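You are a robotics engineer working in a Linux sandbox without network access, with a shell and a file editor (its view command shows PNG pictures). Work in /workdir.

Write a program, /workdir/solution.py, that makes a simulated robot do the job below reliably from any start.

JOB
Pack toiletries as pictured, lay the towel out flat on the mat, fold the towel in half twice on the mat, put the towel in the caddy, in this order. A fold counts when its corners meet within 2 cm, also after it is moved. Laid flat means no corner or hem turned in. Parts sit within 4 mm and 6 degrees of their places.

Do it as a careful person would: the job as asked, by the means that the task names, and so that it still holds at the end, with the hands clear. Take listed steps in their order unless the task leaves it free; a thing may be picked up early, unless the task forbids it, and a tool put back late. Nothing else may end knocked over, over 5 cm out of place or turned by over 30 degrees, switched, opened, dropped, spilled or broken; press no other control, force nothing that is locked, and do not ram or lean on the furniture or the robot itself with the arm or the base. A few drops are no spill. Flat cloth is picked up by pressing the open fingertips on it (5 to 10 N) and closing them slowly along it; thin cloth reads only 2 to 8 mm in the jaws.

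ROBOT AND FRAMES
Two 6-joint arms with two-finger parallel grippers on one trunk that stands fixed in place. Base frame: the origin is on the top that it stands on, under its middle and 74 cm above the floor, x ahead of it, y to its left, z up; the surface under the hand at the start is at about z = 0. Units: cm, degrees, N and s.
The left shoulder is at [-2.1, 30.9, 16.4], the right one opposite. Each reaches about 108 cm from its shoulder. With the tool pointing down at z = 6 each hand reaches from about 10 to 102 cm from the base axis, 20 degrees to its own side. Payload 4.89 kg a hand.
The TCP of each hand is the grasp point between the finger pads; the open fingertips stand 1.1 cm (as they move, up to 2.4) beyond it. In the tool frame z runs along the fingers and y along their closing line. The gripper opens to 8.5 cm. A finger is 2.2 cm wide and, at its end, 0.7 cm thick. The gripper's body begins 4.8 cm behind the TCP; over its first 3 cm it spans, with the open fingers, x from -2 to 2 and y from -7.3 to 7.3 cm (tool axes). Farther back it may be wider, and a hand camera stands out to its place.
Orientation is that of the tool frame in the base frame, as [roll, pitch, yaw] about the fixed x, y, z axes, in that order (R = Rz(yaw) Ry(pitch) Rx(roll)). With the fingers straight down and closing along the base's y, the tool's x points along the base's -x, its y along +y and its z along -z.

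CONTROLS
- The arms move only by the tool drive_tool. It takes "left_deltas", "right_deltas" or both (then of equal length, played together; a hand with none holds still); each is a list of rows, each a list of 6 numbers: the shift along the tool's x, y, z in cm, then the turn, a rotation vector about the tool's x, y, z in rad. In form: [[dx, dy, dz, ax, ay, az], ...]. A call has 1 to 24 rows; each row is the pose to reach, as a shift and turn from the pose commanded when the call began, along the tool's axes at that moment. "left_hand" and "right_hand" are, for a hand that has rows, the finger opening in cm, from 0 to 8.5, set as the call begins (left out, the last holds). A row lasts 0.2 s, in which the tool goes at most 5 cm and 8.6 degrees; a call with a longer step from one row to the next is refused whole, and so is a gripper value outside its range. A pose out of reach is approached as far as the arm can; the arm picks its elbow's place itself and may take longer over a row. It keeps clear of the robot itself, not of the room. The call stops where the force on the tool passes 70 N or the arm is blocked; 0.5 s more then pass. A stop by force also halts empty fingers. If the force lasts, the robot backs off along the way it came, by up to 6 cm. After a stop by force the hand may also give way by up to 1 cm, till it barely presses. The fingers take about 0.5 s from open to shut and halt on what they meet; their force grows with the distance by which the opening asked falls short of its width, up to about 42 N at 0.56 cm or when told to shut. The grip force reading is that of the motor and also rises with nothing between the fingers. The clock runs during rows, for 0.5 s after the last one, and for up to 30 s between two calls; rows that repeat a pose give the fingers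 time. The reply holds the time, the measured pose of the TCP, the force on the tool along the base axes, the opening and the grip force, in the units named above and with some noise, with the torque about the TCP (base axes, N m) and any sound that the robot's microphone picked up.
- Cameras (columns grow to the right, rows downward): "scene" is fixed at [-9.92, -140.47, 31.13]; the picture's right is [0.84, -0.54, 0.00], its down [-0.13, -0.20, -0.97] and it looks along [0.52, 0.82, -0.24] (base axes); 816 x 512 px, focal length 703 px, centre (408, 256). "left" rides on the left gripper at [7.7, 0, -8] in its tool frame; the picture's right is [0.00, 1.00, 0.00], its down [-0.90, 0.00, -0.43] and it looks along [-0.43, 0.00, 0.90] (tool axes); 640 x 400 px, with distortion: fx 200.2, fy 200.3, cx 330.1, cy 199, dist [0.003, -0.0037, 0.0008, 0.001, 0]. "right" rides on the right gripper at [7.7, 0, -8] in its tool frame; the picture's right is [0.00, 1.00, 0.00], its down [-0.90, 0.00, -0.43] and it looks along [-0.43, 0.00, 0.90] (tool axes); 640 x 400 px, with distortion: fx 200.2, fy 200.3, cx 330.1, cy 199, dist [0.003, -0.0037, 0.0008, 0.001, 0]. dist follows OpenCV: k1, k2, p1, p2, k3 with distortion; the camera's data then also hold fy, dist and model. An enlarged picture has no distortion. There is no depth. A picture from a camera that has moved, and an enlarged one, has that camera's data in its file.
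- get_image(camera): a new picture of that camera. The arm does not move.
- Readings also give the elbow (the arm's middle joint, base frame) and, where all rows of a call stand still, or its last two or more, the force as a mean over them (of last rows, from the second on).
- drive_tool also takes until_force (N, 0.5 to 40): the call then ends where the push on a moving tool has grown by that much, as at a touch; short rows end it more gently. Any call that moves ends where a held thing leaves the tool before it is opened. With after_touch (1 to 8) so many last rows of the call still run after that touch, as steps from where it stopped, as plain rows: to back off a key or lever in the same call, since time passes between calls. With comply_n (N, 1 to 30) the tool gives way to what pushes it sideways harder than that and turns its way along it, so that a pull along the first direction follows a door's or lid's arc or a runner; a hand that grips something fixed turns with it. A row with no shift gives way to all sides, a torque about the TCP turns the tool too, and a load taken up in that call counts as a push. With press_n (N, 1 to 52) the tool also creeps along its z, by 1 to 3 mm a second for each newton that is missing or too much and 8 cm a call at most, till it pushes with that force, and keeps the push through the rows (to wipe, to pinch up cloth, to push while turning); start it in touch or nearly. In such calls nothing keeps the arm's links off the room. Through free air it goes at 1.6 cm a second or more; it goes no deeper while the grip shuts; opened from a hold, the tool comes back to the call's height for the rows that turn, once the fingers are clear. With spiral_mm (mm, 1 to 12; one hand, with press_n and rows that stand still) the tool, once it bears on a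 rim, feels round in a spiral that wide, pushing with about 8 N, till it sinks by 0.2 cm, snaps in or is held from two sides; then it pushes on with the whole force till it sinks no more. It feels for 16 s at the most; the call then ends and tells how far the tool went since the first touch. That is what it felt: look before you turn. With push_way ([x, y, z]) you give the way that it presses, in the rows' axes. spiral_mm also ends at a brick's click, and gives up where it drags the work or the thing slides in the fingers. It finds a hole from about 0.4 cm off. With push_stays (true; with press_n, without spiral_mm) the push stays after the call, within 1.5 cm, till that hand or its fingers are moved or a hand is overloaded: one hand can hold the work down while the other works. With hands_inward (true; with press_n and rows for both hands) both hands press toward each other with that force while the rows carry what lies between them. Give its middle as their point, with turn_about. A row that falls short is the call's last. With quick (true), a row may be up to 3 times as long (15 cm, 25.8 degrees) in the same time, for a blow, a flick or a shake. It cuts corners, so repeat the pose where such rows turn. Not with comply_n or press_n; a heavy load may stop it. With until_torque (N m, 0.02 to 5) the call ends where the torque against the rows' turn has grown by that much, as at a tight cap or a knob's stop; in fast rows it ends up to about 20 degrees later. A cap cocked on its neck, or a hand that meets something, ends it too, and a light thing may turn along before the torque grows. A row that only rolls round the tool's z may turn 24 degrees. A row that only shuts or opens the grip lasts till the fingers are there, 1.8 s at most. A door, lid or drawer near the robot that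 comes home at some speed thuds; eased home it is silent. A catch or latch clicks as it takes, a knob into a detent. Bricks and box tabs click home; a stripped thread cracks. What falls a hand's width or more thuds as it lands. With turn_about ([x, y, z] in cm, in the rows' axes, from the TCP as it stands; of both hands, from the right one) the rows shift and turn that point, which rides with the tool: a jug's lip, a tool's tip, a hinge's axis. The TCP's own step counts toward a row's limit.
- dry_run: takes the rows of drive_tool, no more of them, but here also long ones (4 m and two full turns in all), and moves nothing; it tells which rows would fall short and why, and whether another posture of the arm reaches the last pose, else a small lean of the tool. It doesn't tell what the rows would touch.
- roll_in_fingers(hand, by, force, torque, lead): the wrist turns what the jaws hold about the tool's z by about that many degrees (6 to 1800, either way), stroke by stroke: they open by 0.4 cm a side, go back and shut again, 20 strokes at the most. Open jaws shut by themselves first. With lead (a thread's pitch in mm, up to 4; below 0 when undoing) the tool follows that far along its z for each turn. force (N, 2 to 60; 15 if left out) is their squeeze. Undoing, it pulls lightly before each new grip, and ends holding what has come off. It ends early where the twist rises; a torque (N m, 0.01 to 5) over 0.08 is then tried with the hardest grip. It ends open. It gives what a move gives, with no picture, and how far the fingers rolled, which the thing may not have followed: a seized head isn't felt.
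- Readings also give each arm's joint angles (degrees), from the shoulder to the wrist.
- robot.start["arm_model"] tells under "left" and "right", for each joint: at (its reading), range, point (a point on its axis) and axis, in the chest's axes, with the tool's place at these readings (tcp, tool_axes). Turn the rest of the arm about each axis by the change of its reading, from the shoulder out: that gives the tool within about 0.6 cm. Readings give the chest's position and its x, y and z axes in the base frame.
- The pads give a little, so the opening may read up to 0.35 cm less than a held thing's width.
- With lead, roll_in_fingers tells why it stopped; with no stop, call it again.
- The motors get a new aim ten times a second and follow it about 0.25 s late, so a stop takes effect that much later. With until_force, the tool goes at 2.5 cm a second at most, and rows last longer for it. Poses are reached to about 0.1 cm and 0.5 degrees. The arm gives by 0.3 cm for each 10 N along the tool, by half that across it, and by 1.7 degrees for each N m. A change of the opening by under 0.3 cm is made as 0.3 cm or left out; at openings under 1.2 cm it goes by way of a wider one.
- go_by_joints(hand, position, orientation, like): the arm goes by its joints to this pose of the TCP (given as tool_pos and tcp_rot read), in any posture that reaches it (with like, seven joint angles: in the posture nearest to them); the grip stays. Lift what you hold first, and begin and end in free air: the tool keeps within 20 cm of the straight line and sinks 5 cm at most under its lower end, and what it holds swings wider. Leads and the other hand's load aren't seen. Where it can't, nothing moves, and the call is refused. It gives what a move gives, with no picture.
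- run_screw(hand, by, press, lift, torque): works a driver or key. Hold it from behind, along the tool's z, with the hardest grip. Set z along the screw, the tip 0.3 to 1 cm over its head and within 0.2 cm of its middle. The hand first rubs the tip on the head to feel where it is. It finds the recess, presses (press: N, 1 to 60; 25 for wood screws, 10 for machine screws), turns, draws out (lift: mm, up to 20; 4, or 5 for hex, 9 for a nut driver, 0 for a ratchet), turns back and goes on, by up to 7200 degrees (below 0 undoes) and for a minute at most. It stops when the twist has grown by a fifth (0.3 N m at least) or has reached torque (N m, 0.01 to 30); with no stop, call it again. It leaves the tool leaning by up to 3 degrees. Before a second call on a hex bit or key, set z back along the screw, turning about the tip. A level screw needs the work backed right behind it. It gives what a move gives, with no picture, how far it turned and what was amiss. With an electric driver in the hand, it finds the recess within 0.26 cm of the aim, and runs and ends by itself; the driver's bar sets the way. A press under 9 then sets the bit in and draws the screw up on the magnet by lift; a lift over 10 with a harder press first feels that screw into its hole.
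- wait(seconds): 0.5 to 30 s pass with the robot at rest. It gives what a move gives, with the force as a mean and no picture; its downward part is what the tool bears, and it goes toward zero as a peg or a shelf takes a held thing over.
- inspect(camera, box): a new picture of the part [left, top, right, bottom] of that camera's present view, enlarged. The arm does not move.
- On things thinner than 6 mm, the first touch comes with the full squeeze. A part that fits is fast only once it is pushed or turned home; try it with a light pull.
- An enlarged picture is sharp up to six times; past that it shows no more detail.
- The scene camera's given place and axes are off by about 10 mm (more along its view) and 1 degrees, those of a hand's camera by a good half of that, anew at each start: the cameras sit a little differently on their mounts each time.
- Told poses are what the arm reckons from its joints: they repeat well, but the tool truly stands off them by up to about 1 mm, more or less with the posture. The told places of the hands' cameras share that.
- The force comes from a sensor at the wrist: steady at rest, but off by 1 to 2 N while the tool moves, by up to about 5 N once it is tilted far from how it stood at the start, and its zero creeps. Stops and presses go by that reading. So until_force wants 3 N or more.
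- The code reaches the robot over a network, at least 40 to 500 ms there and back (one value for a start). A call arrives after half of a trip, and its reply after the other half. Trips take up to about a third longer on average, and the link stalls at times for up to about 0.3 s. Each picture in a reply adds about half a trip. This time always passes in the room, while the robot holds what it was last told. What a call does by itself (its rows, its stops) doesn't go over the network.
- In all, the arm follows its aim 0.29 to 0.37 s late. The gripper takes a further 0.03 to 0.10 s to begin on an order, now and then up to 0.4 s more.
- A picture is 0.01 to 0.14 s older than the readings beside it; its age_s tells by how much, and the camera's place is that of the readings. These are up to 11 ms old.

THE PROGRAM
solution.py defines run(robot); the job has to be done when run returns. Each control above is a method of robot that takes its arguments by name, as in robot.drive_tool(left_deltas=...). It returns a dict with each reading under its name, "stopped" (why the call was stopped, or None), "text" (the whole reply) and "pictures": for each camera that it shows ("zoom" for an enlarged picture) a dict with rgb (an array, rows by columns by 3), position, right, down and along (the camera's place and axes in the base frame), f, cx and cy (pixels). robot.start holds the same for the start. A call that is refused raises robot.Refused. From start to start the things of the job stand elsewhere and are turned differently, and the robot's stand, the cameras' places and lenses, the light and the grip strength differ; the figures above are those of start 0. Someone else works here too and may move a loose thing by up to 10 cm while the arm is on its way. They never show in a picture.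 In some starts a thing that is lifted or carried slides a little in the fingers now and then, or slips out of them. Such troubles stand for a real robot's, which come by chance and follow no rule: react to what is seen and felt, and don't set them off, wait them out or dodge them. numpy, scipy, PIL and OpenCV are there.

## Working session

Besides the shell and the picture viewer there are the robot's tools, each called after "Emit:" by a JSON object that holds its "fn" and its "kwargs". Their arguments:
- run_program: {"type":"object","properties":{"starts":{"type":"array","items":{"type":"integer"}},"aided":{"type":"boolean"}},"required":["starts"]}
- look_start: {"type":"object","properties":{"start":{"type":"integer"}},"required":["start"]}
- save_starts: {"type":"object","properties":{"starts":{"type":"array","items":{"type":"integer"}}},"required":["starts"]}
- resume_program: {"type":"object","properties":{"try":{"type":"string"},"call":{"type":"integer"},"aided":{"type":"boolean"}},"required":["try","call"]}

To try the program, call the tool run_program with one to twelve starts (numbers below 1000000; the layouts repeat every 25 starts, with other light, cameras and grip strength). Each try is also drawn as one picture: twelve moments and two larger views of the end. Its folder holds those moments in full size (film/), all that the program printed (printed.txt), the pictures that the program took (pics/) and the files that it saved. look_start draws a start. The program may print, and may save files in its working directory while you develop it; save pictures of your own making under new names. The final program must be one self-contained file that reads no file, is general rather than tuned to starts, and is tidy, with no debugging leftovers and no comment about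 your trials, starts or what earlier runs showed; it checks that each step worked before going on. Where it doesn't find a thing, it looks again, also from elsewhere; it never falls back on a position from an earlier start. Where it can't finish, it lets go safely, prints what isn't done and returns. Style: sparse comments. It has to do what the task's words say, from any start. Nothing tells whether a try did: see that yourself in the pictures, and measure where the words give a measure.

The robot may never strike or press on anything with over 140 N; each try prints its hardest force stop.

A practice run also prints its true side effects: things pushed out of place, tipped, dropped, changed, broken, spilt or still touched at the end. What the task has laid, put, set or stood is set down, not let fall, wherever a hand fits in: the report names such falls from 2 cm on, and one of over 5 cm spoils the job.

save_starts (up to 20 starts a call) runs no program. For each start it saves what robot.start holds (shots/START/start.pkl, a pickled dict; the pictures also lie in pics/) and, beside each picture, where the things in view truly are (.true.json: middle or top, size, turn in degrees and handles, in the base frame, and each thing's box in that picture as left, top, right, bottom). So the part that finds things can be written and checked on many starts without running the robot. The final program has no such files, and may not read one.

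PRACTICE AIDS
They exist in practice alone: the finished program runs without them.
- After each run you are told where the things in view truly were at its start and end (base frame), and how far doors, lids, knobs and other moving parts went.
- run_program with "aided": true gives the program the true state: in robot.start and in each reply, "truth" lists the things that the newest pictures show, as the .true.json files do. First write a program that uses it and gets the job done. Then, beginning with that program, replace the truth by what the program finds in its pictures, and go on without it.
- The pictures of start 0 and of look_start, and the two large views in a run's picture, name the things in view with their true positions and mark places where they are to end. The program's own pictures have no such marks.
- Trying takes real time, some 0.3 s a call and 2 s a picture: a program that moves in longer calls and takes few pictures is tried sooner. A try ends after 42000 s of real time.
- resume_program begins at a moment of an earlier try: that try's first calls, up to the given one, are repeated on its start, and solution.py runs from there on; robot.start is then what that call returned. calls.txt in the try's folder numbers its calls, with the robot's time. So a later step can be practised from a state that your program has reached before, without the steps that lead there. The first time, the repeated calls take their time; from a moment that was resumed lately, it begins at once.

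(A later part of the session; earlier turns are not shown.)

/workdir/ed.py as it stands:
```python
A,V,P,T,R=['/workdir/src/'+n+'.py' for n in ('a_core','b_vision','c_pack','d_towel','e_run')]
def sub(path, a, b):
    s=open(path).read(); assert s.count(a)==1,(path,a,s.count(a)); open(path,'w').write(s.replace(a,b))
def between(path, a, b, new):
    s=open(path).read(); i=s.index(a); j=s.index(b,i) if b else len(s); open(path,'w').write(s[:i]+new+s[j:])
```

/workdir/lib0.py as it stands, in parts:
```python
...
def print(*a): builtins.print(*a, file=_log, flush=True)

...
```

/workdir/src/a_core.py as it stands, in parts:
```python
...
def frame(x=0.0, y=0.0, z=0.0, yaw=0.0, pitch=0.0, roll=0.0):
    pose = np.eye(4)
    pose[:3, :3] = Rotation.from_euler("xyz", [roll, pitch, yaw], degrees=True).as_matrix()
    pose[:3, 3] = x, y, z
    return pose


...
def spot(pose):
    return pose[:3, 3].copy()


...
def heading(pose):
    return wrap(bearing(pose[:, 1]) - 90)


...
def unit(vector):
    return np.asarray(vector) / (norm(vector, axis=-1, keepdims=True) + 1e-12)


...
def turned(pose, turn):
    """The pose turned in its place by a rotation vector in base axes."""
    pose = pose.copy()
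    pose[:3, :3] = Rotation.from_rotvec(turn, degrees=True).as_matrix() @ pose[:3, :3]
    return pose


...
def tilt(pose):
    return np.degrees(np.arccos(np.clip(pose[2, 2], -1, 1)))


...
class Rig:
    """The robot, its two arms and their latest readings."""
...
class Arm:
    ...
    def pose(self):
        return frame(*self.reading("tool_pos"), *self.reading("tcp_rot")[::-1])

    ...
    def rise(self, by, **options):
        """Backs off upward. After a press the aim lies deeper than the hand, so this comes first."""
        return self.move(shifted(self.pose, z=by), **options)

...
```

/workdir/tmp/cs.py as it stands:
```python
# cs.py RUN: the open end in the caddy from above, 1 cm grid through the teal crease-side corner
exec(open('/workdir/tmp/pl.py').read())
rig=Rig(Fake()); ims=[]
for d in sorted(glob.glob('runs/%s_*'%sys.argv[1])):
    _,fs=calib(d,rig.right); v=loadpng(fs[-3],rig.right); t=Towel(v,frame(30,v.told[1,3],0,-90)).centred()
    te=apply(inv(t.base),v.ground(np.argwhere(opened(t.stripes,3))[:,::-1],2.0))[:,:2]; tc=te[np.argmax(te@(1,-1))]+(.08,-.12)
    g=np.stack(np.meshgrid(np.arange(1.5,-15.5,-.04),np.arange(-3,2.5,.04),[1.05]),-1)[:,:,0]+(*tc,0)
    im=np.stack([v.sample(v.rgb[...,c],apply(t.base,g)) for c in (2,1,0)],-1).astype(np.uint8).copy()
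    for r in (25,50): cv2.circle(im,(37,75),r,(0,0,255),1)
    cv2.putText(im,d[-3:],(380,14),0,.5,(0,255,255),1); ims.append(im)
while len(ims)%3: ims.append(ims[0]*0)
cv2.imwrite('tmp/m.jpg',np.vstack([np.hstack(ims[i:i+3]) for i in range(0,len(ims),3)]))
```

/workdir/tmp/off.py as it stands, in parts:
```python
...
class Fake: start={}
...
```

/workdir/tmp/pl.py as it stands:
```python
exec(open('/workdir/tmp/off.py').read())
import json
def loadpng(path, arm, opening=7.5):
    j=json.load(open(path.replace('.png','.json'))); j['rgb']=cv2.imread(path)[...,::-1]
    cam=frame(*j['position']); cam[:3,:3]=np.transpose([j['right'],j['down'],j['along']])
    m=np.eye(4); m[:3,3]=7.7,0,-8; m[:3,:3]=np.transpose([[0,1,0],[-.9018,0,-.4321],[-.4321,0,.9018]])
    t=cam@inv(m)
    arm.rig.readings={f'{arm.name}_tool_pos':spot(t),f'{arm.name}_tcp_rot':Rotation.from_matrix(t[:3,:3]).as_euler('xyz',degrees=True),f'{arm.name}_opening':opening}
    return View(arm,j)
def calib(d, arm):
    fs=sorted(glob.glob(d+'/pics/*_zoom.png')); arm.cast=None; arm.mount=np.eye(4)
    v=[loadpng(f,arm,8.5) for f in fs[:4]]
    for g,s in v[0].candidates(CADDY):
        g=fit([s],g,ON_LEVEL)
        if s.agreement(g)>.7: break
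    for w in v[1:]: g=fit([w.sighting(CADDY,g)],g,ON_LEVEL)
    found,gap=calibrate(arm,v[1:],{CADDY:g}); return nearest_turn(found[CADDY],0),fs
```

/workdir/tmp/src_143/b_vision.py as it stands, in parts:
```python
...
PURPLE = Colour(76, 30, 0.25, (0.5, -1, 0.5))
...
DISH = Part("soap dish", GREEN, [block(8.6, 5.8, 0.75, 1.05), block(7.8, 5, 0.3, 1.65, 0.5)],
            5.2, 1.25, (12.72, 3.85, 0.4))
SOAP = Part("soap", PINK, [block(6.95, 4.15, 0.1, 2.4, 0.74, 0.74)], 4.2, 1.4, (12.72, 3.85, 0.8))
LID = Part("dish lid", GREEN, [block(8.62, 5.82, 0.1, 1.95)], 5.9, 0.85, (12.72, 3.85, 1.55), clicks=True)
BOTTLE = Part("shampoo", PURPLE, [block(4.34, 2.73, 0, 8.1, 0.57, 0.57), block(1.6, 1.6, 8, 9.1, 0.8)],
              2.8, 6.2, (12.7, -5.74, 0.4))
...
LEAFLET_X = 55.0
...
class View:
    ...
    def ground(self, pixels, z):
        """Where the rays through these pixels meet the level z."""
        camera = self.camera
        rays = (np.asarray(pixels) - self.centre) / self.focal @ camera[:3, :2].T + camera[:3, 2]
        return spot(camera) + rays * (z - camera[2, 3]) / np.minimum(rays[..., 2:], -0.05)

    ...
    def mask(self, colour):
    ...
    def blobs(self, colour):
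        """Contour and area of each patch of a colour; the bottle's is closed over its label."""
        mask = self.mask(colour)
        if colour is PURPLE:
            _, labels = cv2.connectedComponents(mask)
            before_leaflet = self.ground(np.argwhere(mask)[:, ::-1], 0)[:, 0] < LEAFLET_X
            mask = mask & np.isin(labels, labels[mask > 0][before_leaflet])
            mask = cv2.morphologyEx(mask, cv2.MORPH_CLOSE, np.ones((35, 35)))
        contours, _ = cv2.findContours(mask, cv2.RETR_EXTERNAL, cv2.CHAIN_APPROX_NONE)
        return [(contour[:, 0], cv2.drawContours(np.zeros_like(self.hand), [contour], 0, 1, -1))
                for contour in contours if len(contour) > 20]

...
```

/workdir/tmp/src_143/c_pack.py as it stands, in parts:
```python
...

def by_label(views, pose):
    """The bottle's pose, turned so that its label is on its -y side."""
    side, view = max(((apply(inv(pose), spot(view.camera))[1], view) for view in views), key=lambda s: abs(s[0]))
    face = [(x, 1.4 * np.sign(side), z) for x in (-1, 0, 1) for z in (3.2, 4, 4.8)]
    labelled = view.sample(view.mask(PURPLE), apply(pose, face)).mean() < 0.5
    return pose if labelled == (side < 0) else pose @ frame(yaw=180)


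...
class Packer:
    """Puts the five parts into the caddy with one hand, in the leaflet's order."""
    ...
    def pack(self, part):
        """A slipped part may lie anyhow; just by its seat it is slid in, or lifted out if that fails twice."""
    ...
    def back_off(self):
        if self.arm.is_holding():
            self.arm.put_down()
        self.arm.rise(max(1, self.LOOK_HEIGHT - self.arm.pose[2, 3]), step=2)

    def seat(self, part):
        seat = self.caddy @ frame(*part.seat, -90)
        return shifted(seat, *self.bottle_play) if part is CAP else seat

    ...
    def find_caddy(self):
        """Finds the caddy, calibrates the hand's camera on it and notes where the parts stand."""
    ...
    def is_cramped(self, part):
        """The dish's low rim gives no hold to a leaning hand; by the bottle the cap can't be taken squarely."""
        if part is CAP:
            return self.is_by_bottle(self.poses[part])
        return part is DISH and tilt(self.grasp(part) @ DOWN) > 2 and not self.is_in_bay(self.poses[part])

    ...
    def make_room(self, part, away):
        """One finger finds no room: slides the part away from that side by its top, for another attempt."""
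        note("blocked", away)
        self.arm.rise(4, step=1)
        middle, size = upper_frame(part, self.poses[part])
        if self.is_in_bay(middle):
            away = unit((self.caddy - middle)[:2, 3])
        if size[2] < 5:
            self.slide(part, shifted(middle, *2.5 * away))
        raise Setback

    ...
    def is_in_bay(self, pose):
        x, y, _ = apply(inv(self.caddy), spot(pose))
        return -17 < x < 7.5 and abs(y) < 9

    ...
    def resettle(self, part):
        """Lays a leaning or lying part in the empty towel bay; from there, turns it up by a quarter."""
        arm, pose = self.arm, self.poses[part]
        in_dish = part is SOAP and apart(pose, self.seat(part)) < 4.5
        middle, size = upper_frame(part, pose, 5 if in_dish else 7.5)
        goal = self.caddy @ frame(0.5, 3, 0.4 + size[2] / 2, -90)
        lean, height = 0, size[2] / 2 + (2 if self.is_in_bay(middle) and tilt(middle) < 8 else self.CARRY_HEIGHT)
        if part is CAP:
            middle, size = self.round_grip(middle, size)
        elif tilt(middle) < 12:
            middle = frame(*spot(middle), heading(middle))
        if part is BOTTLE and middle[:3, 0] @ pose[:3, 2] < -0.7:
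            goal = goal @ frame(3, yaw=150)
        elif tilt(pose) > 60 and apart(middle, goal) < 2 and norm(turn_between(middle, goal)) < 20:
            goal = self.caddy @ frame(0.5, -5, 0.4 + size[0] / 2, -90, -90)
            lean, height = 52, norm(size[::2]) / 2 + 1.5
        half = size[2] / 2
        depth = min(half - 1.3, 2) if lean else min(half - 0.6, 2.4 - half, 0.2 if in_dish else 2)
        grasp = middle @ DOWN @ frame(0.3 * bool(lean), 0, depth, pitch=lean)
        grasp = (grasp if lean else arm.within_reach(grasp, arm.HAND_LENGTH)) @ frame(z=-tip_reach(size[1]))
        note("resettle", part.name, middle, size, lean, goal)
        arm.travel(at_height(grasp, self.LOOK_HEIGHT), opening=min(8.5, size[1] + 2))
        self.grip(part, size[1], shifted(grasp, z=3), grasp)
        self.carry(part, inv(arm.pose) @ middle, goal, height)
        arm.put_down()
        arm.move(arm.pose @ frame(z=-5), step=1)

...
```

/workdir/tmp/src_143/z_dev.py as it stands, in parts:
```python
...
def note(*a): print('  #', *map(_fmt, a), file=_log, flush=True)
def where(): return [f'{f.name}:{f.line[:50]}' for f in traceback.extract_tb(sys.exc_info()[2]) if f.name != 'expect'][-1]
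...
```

View /workdir/tmp/m.jpg

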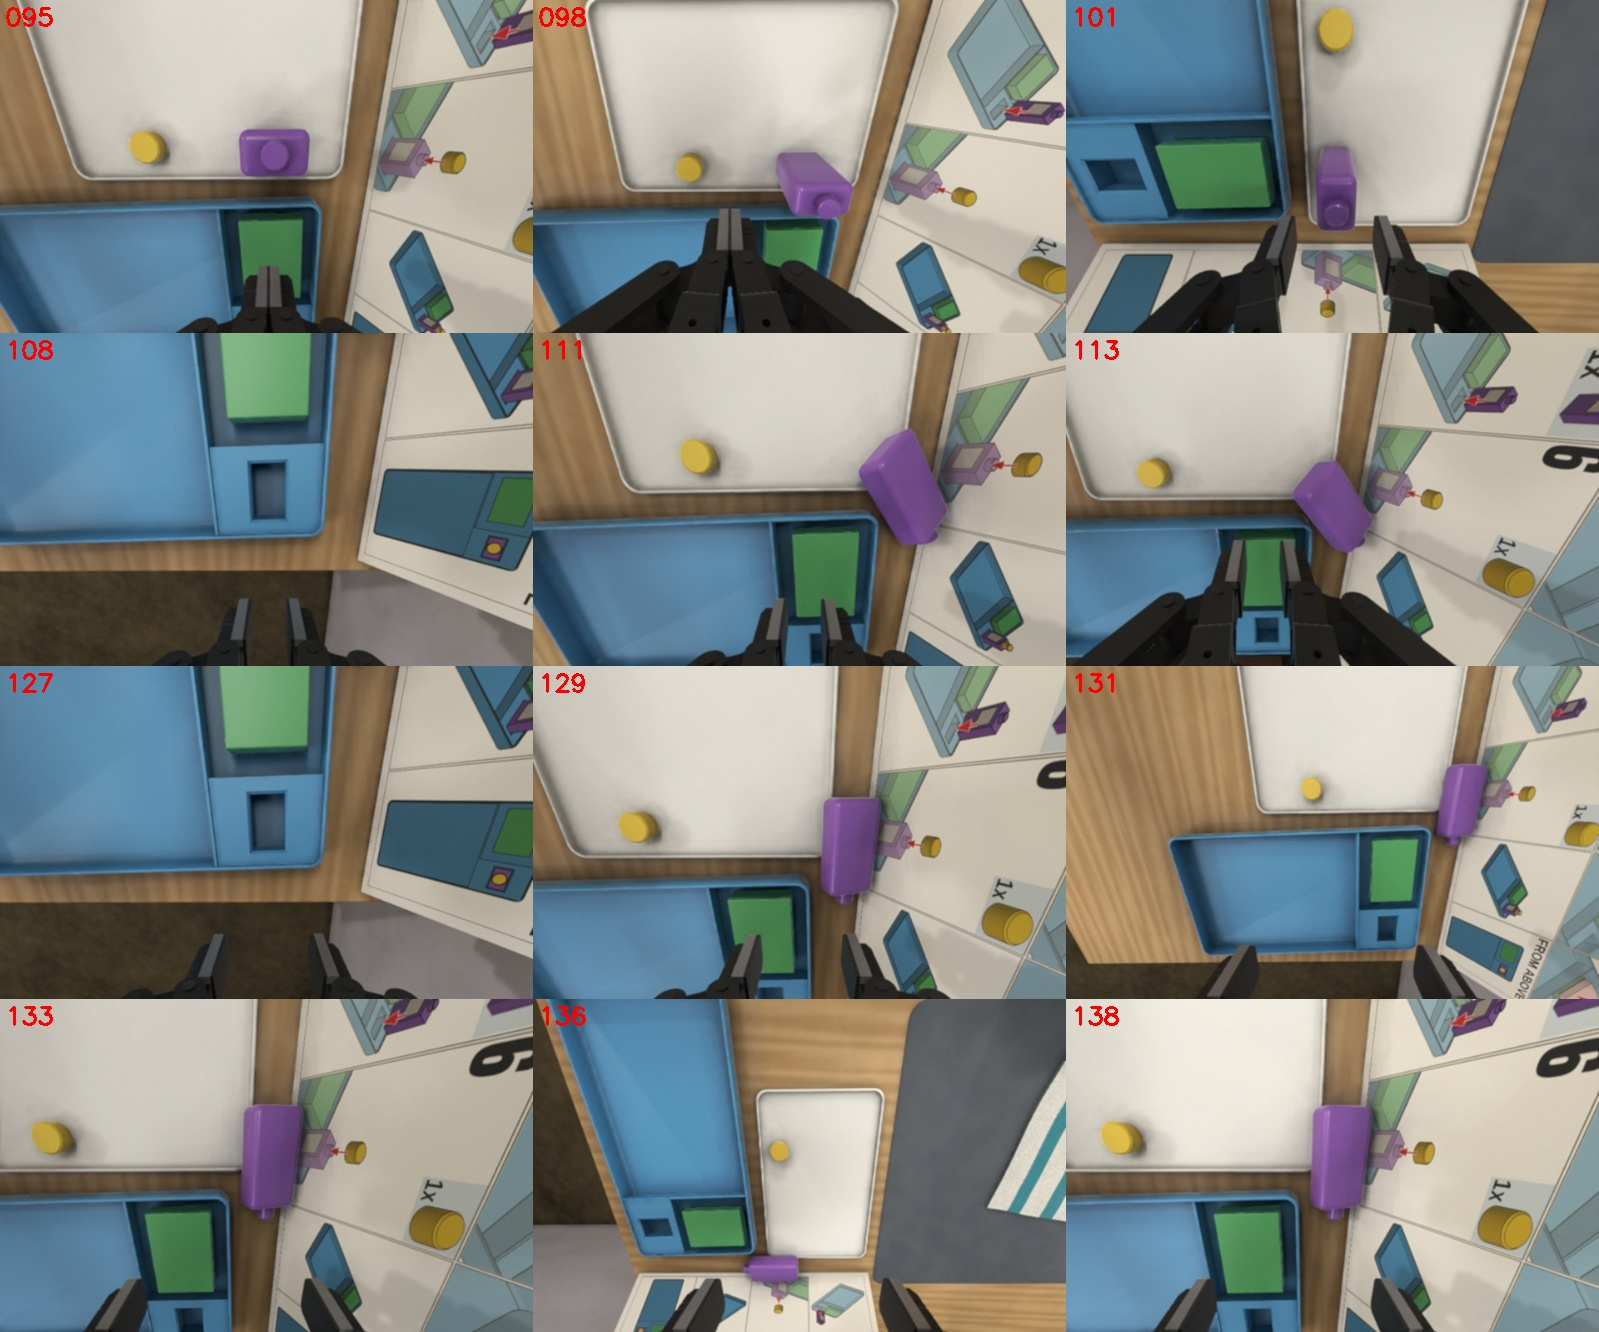

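```bash
cd /workdir && cp solution.py tmp/final_157.py; python3 tmp/cg2.py 157; python3 tmp/cs.py 157; cat runs/157_*/printed.txt
```

```text
Not done: packing the toiletries; laying out, folding and stowing the towel (the shampoo was not found).multiprocessing.pool.RemoteTraceback: 
"""
Traceback (most recent call last):
  File "/workdir/tmp/cg2.py", line 19, in one
    for p,yaw,z in ((st[0],0,1.2),(st[-1],-90,1.4)):
                     ~~^^^
IndexError: list index out of range
"""

The above exception was the direct cause of the following exception:

Traceback (most recent call last):
  File "/workdir/tmp/cg2.py", line 25, in <module>
    R=Pool(6).map(one,sorted(glob.glob('runs/%s_*'%run)))
IndexError: list index out of range
Traceback (most recent call last):
  File "/workdir/tmp/cs.py", line 5, in <module>
    _,fs=calib(d,rig.right); v=loadpng(fs[-3],rig.right); t=Towel(v,frame(30,v.told[1,3],0,-90)).centred()
                                                            ~~~~~^^^^^^^^^^^^^^^^^^^^^^^^^^^^^^^
  File "/workdir/src/d_towel.py", line 11, in __init__
    self.area = self.patch()
                ~~~~~~~~~~^^
  File "/workdir/src/d_towel.py", line 22, in patch
    expect((plain & (away < 12)).sum() > 100)
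    ~~~~~~^^^^^^^^^^^^^^^^^^^^^^^^^^^^^^^^^^^
  File "/workdir/src/a_core.py", line 25, in expect
    raise Setback
Setback
```

```bash
cd /workdir && cat tmp/cg2.py tmp/cs.py
```

```text
# cg2.py RUN..: (final builds) crease-side gap on the mat and in the bay
exec(open('/workdir/tmp/cg.py').read().split("f=lambda")[0])
from multiprocessing import Pool
f=lambda v:'(%4.1f %4.1f)'%tuple(v[:2])
def edge(v,t,z0):
    """white and teal ends' y near the crease side and near the hem side, from brightness profiles"""
    te=apply(inv(t.base),v.ground(np.argwhere(opened(t.stripes,3))[:,::-1],z0+1))[:,:2]; tc=te[np.argmax(te@(1,-1))]
    ys=np.arange(.5,-3.5,-.02); xs=np.arange(-1.6,-.9,.1)
    g=np.stack(np.meshgrid(xs,ys,[z0]),-1)[:,:,0]+(*tc,0)
    red=v.sample(v.rgb[...,0],apply(t.base,g)).mean(1); k=np.argmax(red); 
    w=ys[k+np.argmax(red[k:]<(red[k]+red[k:].min())/2)]
    return -w
def one(d):
    _,fs=calib(d,rig.right); out=[d[5:].replace('start','')]
    st=[]
    for p in fs[-9:-2]:
        j=json.load(open(p.replace('.png','.json')))
        if 24<j['position'][2]<29: st.append(p)
    for p,yaw,z in ((st[0],0,1.2),(st[-1],-90,1.4)):
        v=loadpng(p,rig.right); t=Towel(v,frame(30,v.told[1,3],0,yaw)).centred()
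        out.append(edge(v,t,z))
    return out
if __name__=='__main__':
  for run in sys.argv[1:]:
    R=Pool(6).map(one,sorted(glob.glob('runs/%s_*'%run)))
    print(*['%s %.2f>%.2f;'%(r[0][4:],r[1],r[2]) for r in R]); a=np.array([r[1:] for r in R]); print(run,a.mean(0),a.std(0))
# cs.py RUN: the open end in the caddy from above, 1 cm grid through the teal crease-side corner
exec(open('/workdir/tmp/pl.py').read())
rig=Rig(Fake()); ims=[]
for d in sorted(glob.glob('runs/%s_*'%sys.argv[1])):
    _,fs=calib(d,rig.right); v=loadpng(fs[-3],rig.right); t=Towel(v,frame(30,v.told[1,3],0,-90)).centred()
    te=apply(inv(t.base),v.ground(np.argwhere(opened(t.stripes,3))[:,::-1],2.0))[:,:2]; tc=te[np.argmax(te@(1,-1))]+(.08,-.12)
    g=np.stack(np.meshgrid(np.arange(1.5,-15.5,-.04),np.arange(-3,2.5,.04),[1.05]),-1)[:,:,0]+(*tc,0)
    im=np.stack([v.sample(v.rgb[...,c],apply(t.base,g)) for c in (2,1,0)],-1).astype(np.uint8).copy()
    for r in (25,50): cv2.circle(im,(37,75),r,(0,0,255),1)
    cv2.putText(im,d[-3:],(380,14),0,.5,(0,255,255),1); ims.append(im)
while len(ims)%3: ims.append(ims[0]*0)
cv2.imwrite('tmp/m.jpg',np.vstack([np.hstack(ims[i:i+3]) for i in range(0,len(ims),3)]))
```

```bash
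cd /workdir && sed -i "s|sorted(glob.glob('runs/%s_\*'%run)))|[d for d in sorted(glob.glob('runs/%s_*'%run)) if 'Not done' not in open(d+'/printed.txt').read()])|" tmp/cg2.py && sed -i "s|^    _,fs=calib(d,rig.right); v=loadpng(fs\[-3\]|    if 'Not done' in open(d+'/printed.txt').read(): continue\n&|" tmp/cs.py && python3 tmp/cg2.py 157; python3 tmp/cs.py 157
```

```text
812 1.58>1.78; 813 1.74>1.14; 815 1.94>1.54; 816 1.68>1.72; 817 1.32>3.16; 818 1.60>1.86; 819 1.28>0.72; 820 1.40>3.48; 821 1.80>3.48; 822 1.44>3.38; 823 1.98>1.62;
157 [1.61 2.17] [0.23 0.96]
```

View /workdir/tmp/m.jpg

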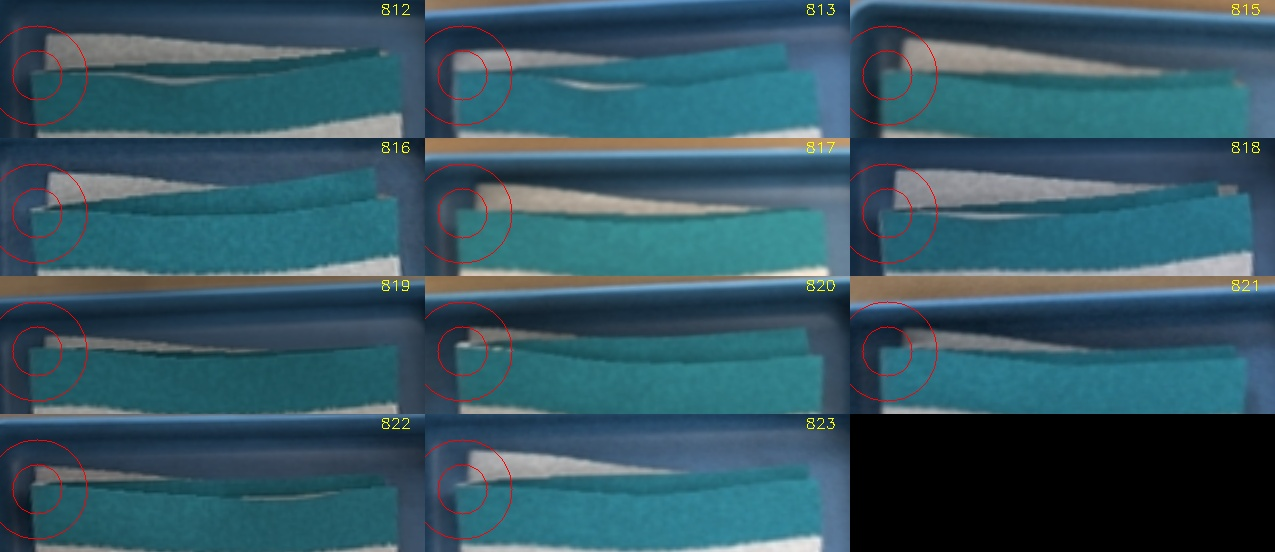

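```bash
cd /workdir && cat build.sh; cat tmp/x8.py; ls tmp/*.py | tr '\n' ' '; grep -l "packer.run\|packer.pack\|Packer" tmp/x*.py
```

```text
#!/bin/bash
# build.sh [extra.py]: dev build;  build.sh final: without notes and harness
cd /workdir
if [ "$1" = final ]; then cat src/[a-e]_*.py | grep -v '^ *note(' > solution.py; else cat src/[a-e]_*.py src/z_dev.py $1 > solution.py; fi
python3 -m py_compile solution.py; python3 -m pyflakes solution.py 2>/dev/null
def dev_run(robot):
    rig = Rig(robot)
    rig.drive({arm: arm.path(tool(*arm.pose[:2, 3], 38)) for arm in (rig.left, rig.right)})
    rig.left.travel(tool(36, 55, 40))
    p = Packer(rig.right); p.find_caddy()
    f = Folder(rig, p)
    def stow():
        f.park(rig.left); rig.right.travel(rig.right.within_reach(f.towel.base @ tool(0, 1, 19, 90)), opening=7.5); rig.right.look(); return True
    f.stow = stow
    try: f.run()
    except Unfinished as e: note('material UNFINISHED', e)
tmp/a3.py tmp/bc.py tmp/bow.py tmp/c2.py tmp/capst.py tmp/capst2.py tmp/cg.py tmp/cg2.py tmp/col.py tmp/cs.py tmp/cz.py tmp/d_towel_old.py tmp/dc.py tmp/drop.py tmp/drop2.py tmp/e.py tmp/f1.py tmp/f1r.py tmp/f1t.py tmp/f2.py tmp/f3.py tmp/final_104.py tmp/final_108.py tmp/final_123.py tmp/final_132.py tmp/final_133.py tmp/final_142.py tmp/final_143.py tmp/final_156.py tmp/final_157.py tmp/flat.py tmp/g1.py tmp/g2.py tmp/go.py tmp/h1.py tmp/hd.py tmp/hd2.py tmp/ids.py tmp/k1.py tmp/k2.py tmp/k3.py tmp/k4.py tmp/k5.py tmp/k6.py tmp/k7.py tmp/kin.py tmp/last.py tmp/m123.py tmp/off.py tmp/pat.py tmp/pl.py tmp/po.py tmp/pr.py tmp/q.py tmp/q0.py tmp/q1.py tmp/q2.py tmp/q3.py tmp/r2.py tmp/rc.py tmp/rect.py tmp/rel.py tmp/rg.py tmp/rg2.py tmp/rg3.py tmp/rs.py tmp/sc.py tmp/sk.py tmp/sk2.py tmp/sp.py tmp/sp2.py tmp/st2.py tmp/state.py tmp/stw.py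 tmp/sw.py tmp/sw2.py tmp/t.py tmp/t1.py tmp/t10.py tmp/t11.py tmp/t12.py tmp/t13.py tmp/t14.py tmp/t15.py tmp/t16.py tmp/t17.py tmp/t18.py tmp/t2.py tmp/t3.py tmp/t4.py tmp/t5.py tmp/t6.py tmp/t7.py tmp/t8.py tmp/t9.py tmp/tidy.py tmp/v.py tmp/vis0.py tmp/x1.py tmp/x10.py tmp/x11.py tmp/x12.py tmp/x13.py tmp/x14.py tmp/x15.py tmp/x2.py tmp/x20.py tmp/x21.py tmp/x22.py tmp/x3.py tmp/x4.py tmp/x5.py tmp/x6.py tmp/x7.py tmp/x8.py tmp/x9.py tmp/xl.py tmp/y0.py tmp/y1.py tmp/y1_085.py tmp/y1_088.py tmp/y1_land.py tmp/z0.py tmp/z1.py tmp/z2.py tmp/z3.py tmp/x1.py
tmp/x15.py
tmp/x2.py
tmp/x20.py
tmp/x21.py
tmp/x22.py
tmp/x7.py
tmp/x8.py
tmp/x9.py
```

```bash
cd /workdir && cat > tmp/x30.py <<'EOF'
def dev_run(robot):
    rig = Rig(robot)
    rig.right.rise(max(1, 20 - rig.right.pose[2, 3]))
    p = Packer(rig.right); p.find_caddy()
    p.handled |= {DISH, SOAP, LID, BOTTLE}; p.poses.pop(BOTTLE, None)
    for q in (DISH, SOAP, LID): p.poses[q] = p.seat(q)
    try:
        for _ in range(8):
            try:
                p.pack(BOTTLE); note('DONE'); break
            except Setback:
                note("SETBACK", where()); p.back_off()
    except Unfinished as e: note('UNFINISHED', e)
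EOF
./build.sh tmp/x30.py; echo
```

```text
(no output)
```

Emit:
{"fn": "resume_program", "kwargs": {"try": "157_start814", "call": 85, "aided": true}}

```text
start 814: the program ran to its end; ended at 288 s after 51 calls; force stops 0; side effects: none; picture: runs/158_start814/film.png
truly, at the start (base frame, cm): caddy middle [33.2, -91.1, 1.6], turned -89.0 degrees; soap dish middle [31.5, -68.5, 1.3], turned -90.0 degrees; pink soap middle [40.0, -68.5, 1.6], turned -85.0 degrees; travel shampoo middle [46.0, -76.6, 5.1], turned 0.0 degrees; soap dish lid middle [48.3, -68.5, 1.5], turned -90.0 degrees; shampoo cap middle [35.0, -76.6, 1.3], turned 90.0 degrees; towel middle [33.8, -19.8, 0.4], its own corners [[23.7, 5.0, 0.8], [16.6, -38.5, 0.3], [43.6, -44.0, 0.4], [50.4, -0.5, 0.3]], 100% lying open; mat top [38.5, -33.0, 0.2], turned -90.0 degrees; caddy top [28.5, -91.2, 0.4], turned -89.0 degrees; mosquito trap middle [47.0, 4.5, 6.8], turned -90.0 degrees; emergency lantern middle [47.3, 16.4, 7.5], turned -90.0 degrees; white toiletry tray middle [40.0, -71.0, 0.6], turned -90.0 degrees; wifi router middle [48.1, 27.8, 7.3], turned -90.0 degrees; green lead middle [32.0, 13.8, 0.2]
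truly, at the end (base frame, cm): caddy middle [33.2, -91.1, 1.6], turned -89.0 degrees; soap dish middle [45.9, -87.0, 1.3], turned -89.0 degrees; travel shampoo middle [54.0, -78.9, 2.0], turned 0.0 degrees; soap dish lid middle [45.9, -87.0, 2.6], turned -89.0 degrees; shampoo cap middle [34.9, -76.6, 1.3], turned 90.0 degrees; towel middle [33.8, -19.8, 0.4], its own corners [[23.7, 5.0, 0.8], [16.6, -38.5, 0.3], [43.6, -44.0, 0.4], [50.4, -0.5, 0.3]], 100% lying open; mat top [38.5, -33.0, 0.2], turned -90.0 degrees; caddy top [28.5, -91.3, 0.4], turned -89.0 degrees; caddy leaflet middle [65.4, -82.5, 13.3], turned -90.0 degrees; white toiletry tray middle [39.9, -71.0, 0.6], turned -90.0 degrees; charging chart middle [63.9, 39.0, 18.7], turned -90.0 degrees
```

```bash
cd /workdir && grep -v "^w[0-9]" runs/158_start814/log.txt | sed -n '18,75p' | cut -c1-230
```

```text
  # hollow soap dish 0.44
  # hollow dish lid 0.33
  # hollow soap dish 0.33
  # hollow dish lid 0.33
11 look_down_on r t=201.7 p=[46.1, -102.22, 14.49] r=[180.0, -0.1, 90.2] F=[-0.3, 0.2, -0.4] o=1.95 g=0.0   
  # seated shampoo [0. 0. 0.] [0. 0. 0.] 0.00 5.00 [ 33.28 -91.19   0.     1.4 ]
13 whereabouts r t=205.4 p=[38.13, -85.12, 25.93] r=[-180.0, -0.1, 89.7] F=[-0.3, 0.2, -0.5] o=8.51 g=0.1 {'right_hand': 8.5}  
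15 look_down_on r t=208.4 p=[49.97, -85.5, 14.53] r=[-180.0, -0.1, 89.7] F=[-0.1, 0.0, -0.6] o=8.51 g=0.1   
17 look_down_on r t=211.0 p=[45.6, -78.77, 14.49] r=[-179.8, 0.4, 90.2] F=[0.5, 0.4, -0.1] o=8.51 g=0.1   
  # upright shampoo [ 51.25 -78.58   4.58 127.14] 3.68
  # other [ 49.84 -76.26   3.84 -64.41] 97.22 0.36
  # agree 0.97
  # resettle shampoo [ 52.58 -79.84   3.27 -48.29] [9.1  4.34 2.73] 0 [ 33.72 -88.09   1.76 -88.54]
19 resettle r t=215.3 p=[53.21, -79.44, 14.52] r=[-149.1, -7.4, 127.4] F=[0.7, 1.0, 0.1] o=6.34 g=0.1 {'right_hand': 6.3}  
20 grip r t=219.1 p=[53.19, -79.59, 8.4] r=[-149.5, -7.3, 127.5] F=[1.0, 1.0, 0.3] o=6.34 g=0.1 {'until_force': 6} STOP row 2 (right hand): touch 
      = travel shampoo [52.7, -79.9, 3.2] 42.0 100
      = caddy leaflet [65.4, -82.5, 13.3] -90.0 0
21 grip r t=220.8 p=[53.0, -79.72, 8.05] r=[-149.2, -7.1, 127.5] F=[0.6, 0.8, 0.3] o=6.34 g=0.0 {'press_n': 6}  
  # blocked [0.64 0.57]
22 rise r t=222.9 p=[52.98, -79.7, 12.05] r=[-149.2, -7.1, 127.5] F=[1.0, 0.4, 0.5] o=6.34 g=0.0   
  # slide [ 52.58 -79.84   3.27 -48.29] 31.78 [ 54.18 -78.41   3.27 -48.29]
23 slide r t=227.1 p=[53.24, -79.5, 14.52] r=[-179.8, -0.2, -138.5] F=[0.8, -0.4, -0.2] o=4.65 g=0.1 {'right_hand': 4.6}  
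24 slide r t=230.6 p=[53.21, -79.53, 8.42] r=[-179.9, -0.2, -138.0] F=[0.0, 0.3, -0.1] o=4.65 g=0.0 {'until_force': 6}  
25 slide r t=232.9 p=[53.28, -79.58, 6.26] r=[179.9, 0.3, -138.0] F=[-0.1, -0.1, 0.6] o=4.65 g=0.1 {'until_force': 4} STOP row 8 (right hand): touch 
      = travel shampoo [54.0, -79.0, 2.1] 0.0 90
26 slide r t=235.8 p=[55.06, -77.9, 6.21] r=[179.7, 0.0, -138.2] F=[-0.9, -1.2, 2.4] o=4.65 g=0.0 {'press_n': 3}  
      = travel shampoo [54.0, -78.9, 2.0] 0.0 90
      = shampoo cap [34.9, -76.6, 1.3] 90.0 0
      = white toiletry tray [39.9, -71.0, 0.6] -90.0 0
  # SETBACK make_room:raise Setback
27 rise r t=238.0 p=[55.05, -77.9, 14.42] r=[179.8, 0.2, -138.2] F=[0.4, -0.2, -0.9] o=4.65 g=0.2   
28 look_down_on r t=243.1 p=[46.15, -102.25, 14.51] r=[-179.8, -0.3, 89.7] F=[0.4, 0.6, -0.6] o=4.65 g=0.1   
  # seated shampoo [0. 0. 0.] [0. 0. 0.] 0.00 5.00 [ 33.26 -91.21   0.     1.43]
30 look_down_on r t=246.4 p=[49.71, -81.94, 14.4] r=[180.0, 0.3, 90.2] F=[0.4, -0.1, 0.0] o=4.65 g=0.0   
32 whereabouts r t=249.4 p=[37.96, -85.2, 26.0] r=[179.9, 0.3, 90.2] F=[-0.2, 0.3, -0.2] o=8.51 g=0.0 {'right_hand': 8.5}  
34 look_down_on r t=252.5 p=[50.04, -83.73, 14.49] r=[-180.0, -0.3, 89.7] F=[0.4, 0.3, -0.5] o=8.51 g=0.0   
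36 whereabouts r t=257.1 p=[39.97, -73.28, 27.99] r=[180.0, -0.1, 180.0] F=[0.1, 0.5, -0.7] o=8.51 g=0.1 {'right_hand': 8.5}  
38 look_down_on r t=261.8 p=[50.05, -84.42, 14.48] r=[179.9, -0.1, 90.4] F=[-0.2, 0.2, -0.2] o=8.51 g=0.0   
40 whereabouts r t=266.2 p=[38.96, -91.17, 30.07] r=[179.9, 0.1, 179.8] F=[0.5, 0.4, -0.4] o=8.51 g=0.1 {'right_hand': 8.5}  
42 look_down_on r t=270.7 p=[50.01, -84.66, 14.46] r=[-179.7, 0.2, 90.0] F=[0.3, 0.4, 0.1] o=8.51 g=0.2   
44 whereabouts r t=275.3 p=[38.93, -53.2, 29.93] r=[-180.0, 0.4, 179.9] F=[0.8, 0.0, -0.7] o=8.51 g=0.0 {'right_hand': 8.5}  
46 look_down_on r t=279.7 p=[50.0, -83.4, 14.48] r=[-179.8, 0.2, 90.2] F=[0.5, 0.3, 0.0] o=8.51 g=0.0   
48 whereabouts r t=283.5 p=[34.0, -77.17, 30.01] r=[-179.7, -0.1, 29.7] F=[0.3, 0.2, -0.3] o=8.51 g=0.0 {'right_hand': 8.5}  
50 look_down_on r t=287.4 p=[50.1, -83.82, 14.51] r=[179.9, -0.1, 90.1] F=[0.1, 0.5, -0.1] o=8.51 g=0.1   
  # UNFINISHED the shampoo was not found
```

```bash
cd /workdir && cat tmp/pl.py | head -40; cat > tmp/lf.py <<'EOF'
exec(open('/workdir/tmp/pl.py').read())
import pickle
rig=Rig(Fake())
d='runs/157_start814'
_,fs=calib(d,rig.right)
ims=[]
for n in ('095','111','129','131','136','138'):
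    v=loadpng(d+'/pics/%s_zoom.png'%n,rig.right)
    m=v.mask(PURPLE)
    im=cv2.applyColorMap(np.clip(v.saturation*m*200,0,255).astype(np.uint8),cv2.COLORMAP_JET); im[m==0]=(v.rgb[m==0][:,::-1]*.4)
    ims.append(cv2.resize(im,(533,333)))
    c,l=cv2.connectedComponents(m)
    print(n,[( (l==k).sum(), np.percentile(v.saturation[l==k],[5,50,95]).round(2), np.percentile(v.hue[l==k],[5,50,95]).round(0)) for k in range(1,c) if (l==k).sum()>300])
cv2.imwrite('tmp/m.jpg',np.vstack([np.hstack(ims[i:i+3]) for i in range(0,6,3)]))
EOF
python3 tmp/lf.py
```

```text
exec(open('/workdir/tmp/off.py').read())
import json
def loadpng(path, arm, opening=7.5):
    j=json.load(open(path.replace('.png','.json'))); j['rgb']=cv2.imread(path)[...,::-1]
    cam=frame(*j['position']); cam[:3,:3]=np.transpose([j['right'],j['down'],j['along']])
    m=np.eye(4); m[:3,3]=7.7,0,-8; m[:3,:3]=np.transpose([[0,1,0],[-.9018,0,-.4321],[-.4321,0,.9018]])
    t=cam@inv(m)
    arm.rig.readings={f'{arm.name}_tool_pos':spot(t),f'{arm.name}_tcp_rot':Rotation.from_matrix(t[:3,:3]).as_euler('xyz',degrees=True),f'{arm.name}_opening':opening}
    return View(arm,j)
def calib(d, arm):
    fs=sorted(glob.glob(d+'/pics/*_zoom.png')); arm.cast=None; arm.mount=np.eye(4)
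    v=[loadpng(f,arm,8.5) for f in fs[:4]]
    for g,s in v[0].candidates(CADDY):
        g=fit([s],g,ON_LEVEL)
        if s.agreement(g)>.7: break
    for w in v[1:]: g=fit([w.sighting(CADDY,g)],g,ON_LEVEL)
    found,gap=calibrate(arm,v[1:],{CADDY:g}); return nearest_turn(found[CADDY],0),fs
095 [(np.int64(515), array([0.32, 0.59, 0.64]), array([52., 56., 58.])), (np.int64(4574), array([0.43, 0.75, 0.8 ]), array([59., 61., 63.])), (np.int64(671), array([0.25, 0.28, 0.3 ]), array([53., 54., 56.]))]
111 [(np.int64(9232), array([0.43, 0.73, 0.79]), array([59., 60., 62.])), (np.int64(921), array([0.25, 0.28, 0.31]), array([50., 53., 57.]))]
129 [(np.int64(861), array([0.32, 0.57, 0.65]), array([54., 57., 58.])), (np.int64(8138), array([0.28, 0.7 , 0.75]), array([54., 60., 61.]))]
131 [(np.int64(4609), array([0.28, 0.71, 0.76]), array([55., 60., 62.]))]
136 [(np.int64(1975), array([0.29, 0.7 , 0.77]), array([55., 59., 62.]))]
138 [(np.int64(873), array([0.32, 0.56, 0.64]), array([53., 57., 58.])), (np.int64(738), array([0.35, 0.61, 0.64]), array([56., 57., 59.])), (np.int64(8954), array([0.28, 0.7 , 0.75]), array([53., 60., 61.]))]
```

View /workdir/tmp/m.jpg

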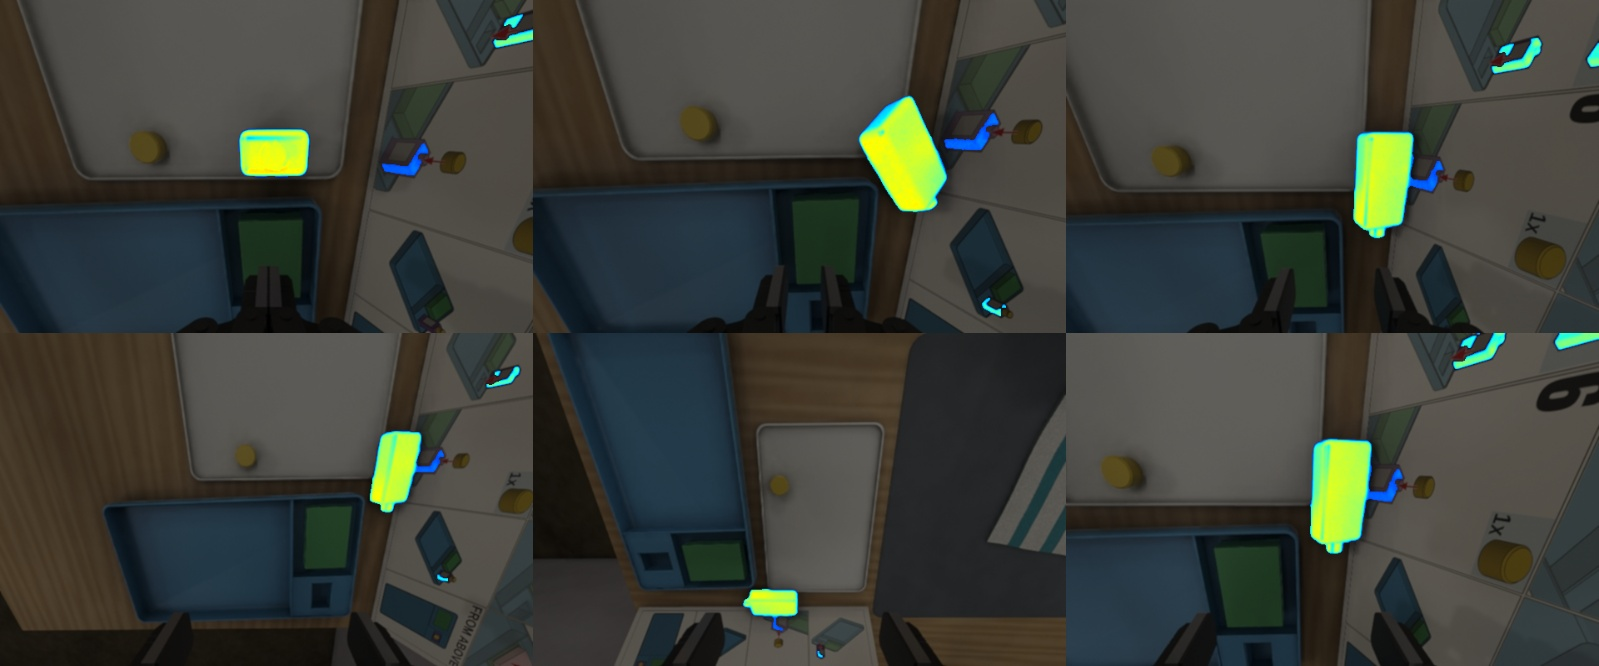

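```bash
cd /workdir && cat > tmp/lf2.py <<'EOF'
exec(open('/workdir/tmp/pl.py').read())
from multiprocessing import Pool
rig=Rig(Fake())
def one(d):
    fs=sorted(glob.glob(d+'/pics/*_zoom.png'))[:32]; rig.right.cast=None
    real=[];pale=[]
    for i,f in enumerate(fs):
        if i and i%2 and i>4: continue
        v=loadpng(f,rig.right,8.5); m=v.mask(PURPLE); c,l=cv2.connectedComponents(m); e=cv2.erode(m,np.ones((7,7)))>0
        for k in range(1,c):
            q=l==k
            if q.sum()<200: continue
            x=v.ground(np.argwhere(q)[:,::-1],0)[:,0].min()
            if x<53 and (q&e).sum()>800: real.append(np.percentile(v.saturation[q&e],[2,10,50]))
            elif 55<x<58 and np.median(v.saturation[q])<.45: pale.append(np.percentile(v.saturation[q],95))
    return d[-8:],np.min(real,0) if real else np.zeros(3)+9,max(pale,default=0)
if __name__=='__main__':
    ds=[d for r in (157,156,142,143,133,132) for d in sorted(glob.glob('runs/%d_*'%r))]
    R=Pool(6).map(one,ds)
    a=np.array([np.r_[r[1],r[2]] for r in R]); print(len(a)); print(np.sort(a,0)[:8].T.round(2)); print(np.sort(a[:,3])[-8:].round(2))
    print([R[i][0] for i in np.argsort(a[:,1])[:5]])
EOF
python3 tmp/lf2.py
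```

```text
72
[[0.26 0.26 0.27 0.27 0.27 0.27 0.27 0.27]
 [0.29 0.29 0.29 0.29 0.29 0.29 0.29 0.29]
 [0.33 0.33 0.33 0.34 0.34 0.34 0.35 0.35]
 [0.   0.   0.28 0.28 0.28 0.28 0.28 0.28]]
[0.32 0.32 0.32 0.32 0.32 0.33 0.33 0.33]
['start602', 'start822', 'start748', 'start605', 'start604']
```

```bash
cd /workdir && cat > tmp/lf3.py <<'EOF'
exec(open('/workdir/tmp/pl.py').read())
rig=Rig(Fake()); ims=[]
for d in ('runs/157_start822','runs/157_start815'):
    fs=sorted(glob.glob(d+'/pics/*_zoom.png'))[:32]; rig.right.cast=None
    for i,f in enumerate(fs):
        v=loadpng(f,rig.right,8.5); m=v.mask(PURPLE); c,l=cv2.connectedComponents(m); e=cv2.erode(m,np.ones((7,7)))>0
        for k in range(1,c):
            q=l==k
            if q.sum()<200: continue
            x=v.ground(np.argwhere(q)[:,::-1],0)[:,0].min()
            if x<53 and (q&e).sum()>800:
                s=np.percentile(v.saturation[q&e],[2,10,50]).round(2)
                if s[1]<.5:
                    print(f,s)
                    im=v.rgb[...,::-1].astype(np.uint8).copy(); cv2.drawContours(im,cv2.findContours(q.astype(np.uint8),0,1)[0],-1,(0,0,255),2); ims.append(cv2.resize(im,(400,250)))
ims=(ims+[ims[0]*0]*6)[:6]
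cv2.imwrite('tmp/m.jpg',np.vstack([np.hstack(ims[i:i+3]) for i in range(0,6,3)]))
EOF
python3 tmp/lf3.py
```

```text
runs/157_start822/pics/008_zoom.png [0.35 0.37 0.73]
runs/157_start822/pics/012_zoom.png [0.29 0.34 0.5 ]
runs/157_start822/pics/017_zoom.png [0.4  0.49 0.65]
runs/157_start822/pics/028_zoom.png [0.27 0.29 0.33]
runs/157_start822/pics/039_zoom.png [0.39 0.47 0.61]
runs/157_start822/pics/052_zoom.png [0.27 0.29 0.33]
runs/157_start822/pics/063_zoom.png [0.38 0.47 0.61]
runs/157_start822/pics/076_zoom.png [0.27 0.29 0.32]
runs/157_start822/pics/096_zoom.png [0.36 0.46 0.69]
runs/157_start822/pics/100_zoom.png [0.33 0.39 0.66]
runs/157_start822/pics/140_zoom.png [0.34 0.45 0.69]
runs/157_start815/pics/012_zoom.png [0.35 0.39 0.49]
runs/157_start815/pics/015_zoom.png [0.26 0.44 0.76]
runs/157_start815/pics/029_zoom.png [0.32 0.4  0.58]
runs/157_start815/pics/038_zoom.png [0.29 0.31 0.38]
runs/157_start815/pics/041_zoom.png [0.4  0.48 0.6 ]
runs/157_start815/pics/052_zoom.png [0.33 0.46 0.6 ]
runs/157_start815/pics/061_zoom.png [0.29 0.31 0.38]
runs/157_start815/pics/064_zoom.png [0.42 0.48 0.59]
runs/157_start815/pics/070_zoom.png [0.4  0.48 0.58]
runs/157_start815/pics/076_zoom.png [0.31 0.48 0.59]
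runs/157_start815/pics/098_zoom.png [0.4  0.45 0.66]
```

View /workdir/tmp/m.jpg

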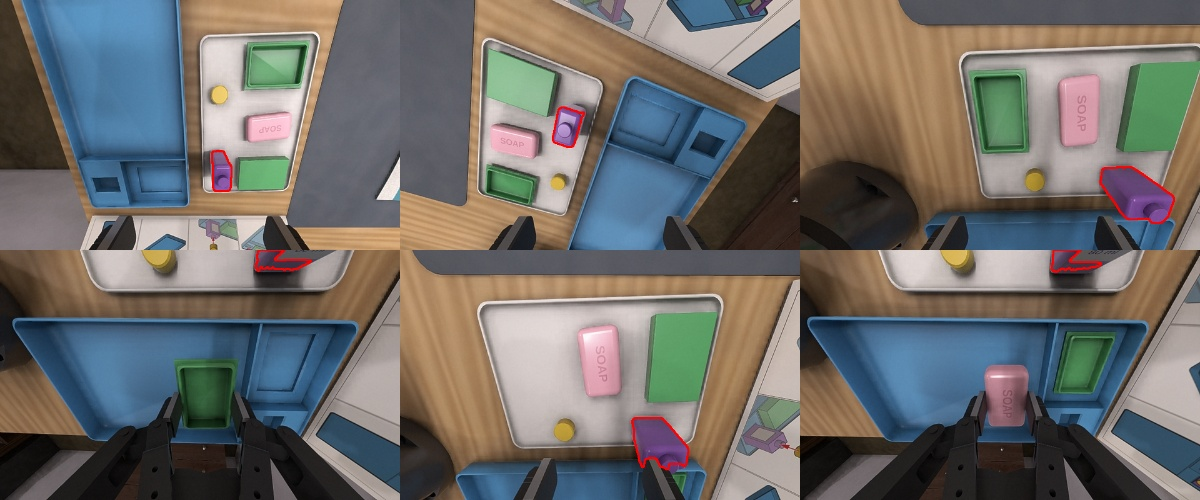

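```bash
cd /workdir && cat > tmp/e.py <<'EOF'
from ed import *
sub(V, '''        """Contour and area of each patch of a colour; the bottle's is closed over its label."""
        mask = self.mask(colour)
        if colour is PURPLE:
            _, labels = cv2.connectedComponents(mask)
            before_leaflet = self.ground(np.argwhere(mask)[:, ::-1], 0)[:, 0] < LEAFLET_X
            mask = mask & np.isin(labels, labels[mask > 0][before_leaflet])
''', '''        """Contour and area of each patch of a colour.
        The bottle's is parted from its paler picture in the leaflet and closed over its label."""
        mask = self.mask(colour)
        if colour is PURPLE:
            before_leaflet = self.ground(np.dstack(np.indices(mask.shape)[::-1]), 0)[..., 0] < LEAFLET_X
            mask = mask & (before_leaflet | (self.saturation > 0.36))
            _, labels = cv2.connectedComponents(mask)
            mask = mask & np.isin(labels, labels[before_leaflet])
''')
sub(P, '''def by_label(views, pose):''', '''def is_by_leaflet(pose):
    return pose[0, 3] > LEAFLET_X - 4


def by_label(views, pose):''')
sub(P, '''        if self.is_in_bay(middle):
            away = unit((self.caddy - middle)[:2, 3])
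''', '''        if self.is_in_bay(middle):
            away = unit((self.caddy - middle)[:2, 3])
        elif is_by_leaflet(middle):
            away = np.array([-1, 0])
''')
sub(P, '''        elif tilt(middle) < 12:
            middle = frame(*spot(middle), heading(middle))
''', '''        elif tilt(middle) < 12:
            middle = frame(*spot(middle), heading(middle))
        if is_by_leaflet(middle) and not self.is_cramped(part):
            middle = turned(frame(*spot(middle), heading(middle)), (0, -15, 0))
''')
EOF
PYTHONPATH=. python3 tmp/e.py; ./build.sh tmp/x30.py; echo
```

```text
(no output)
```

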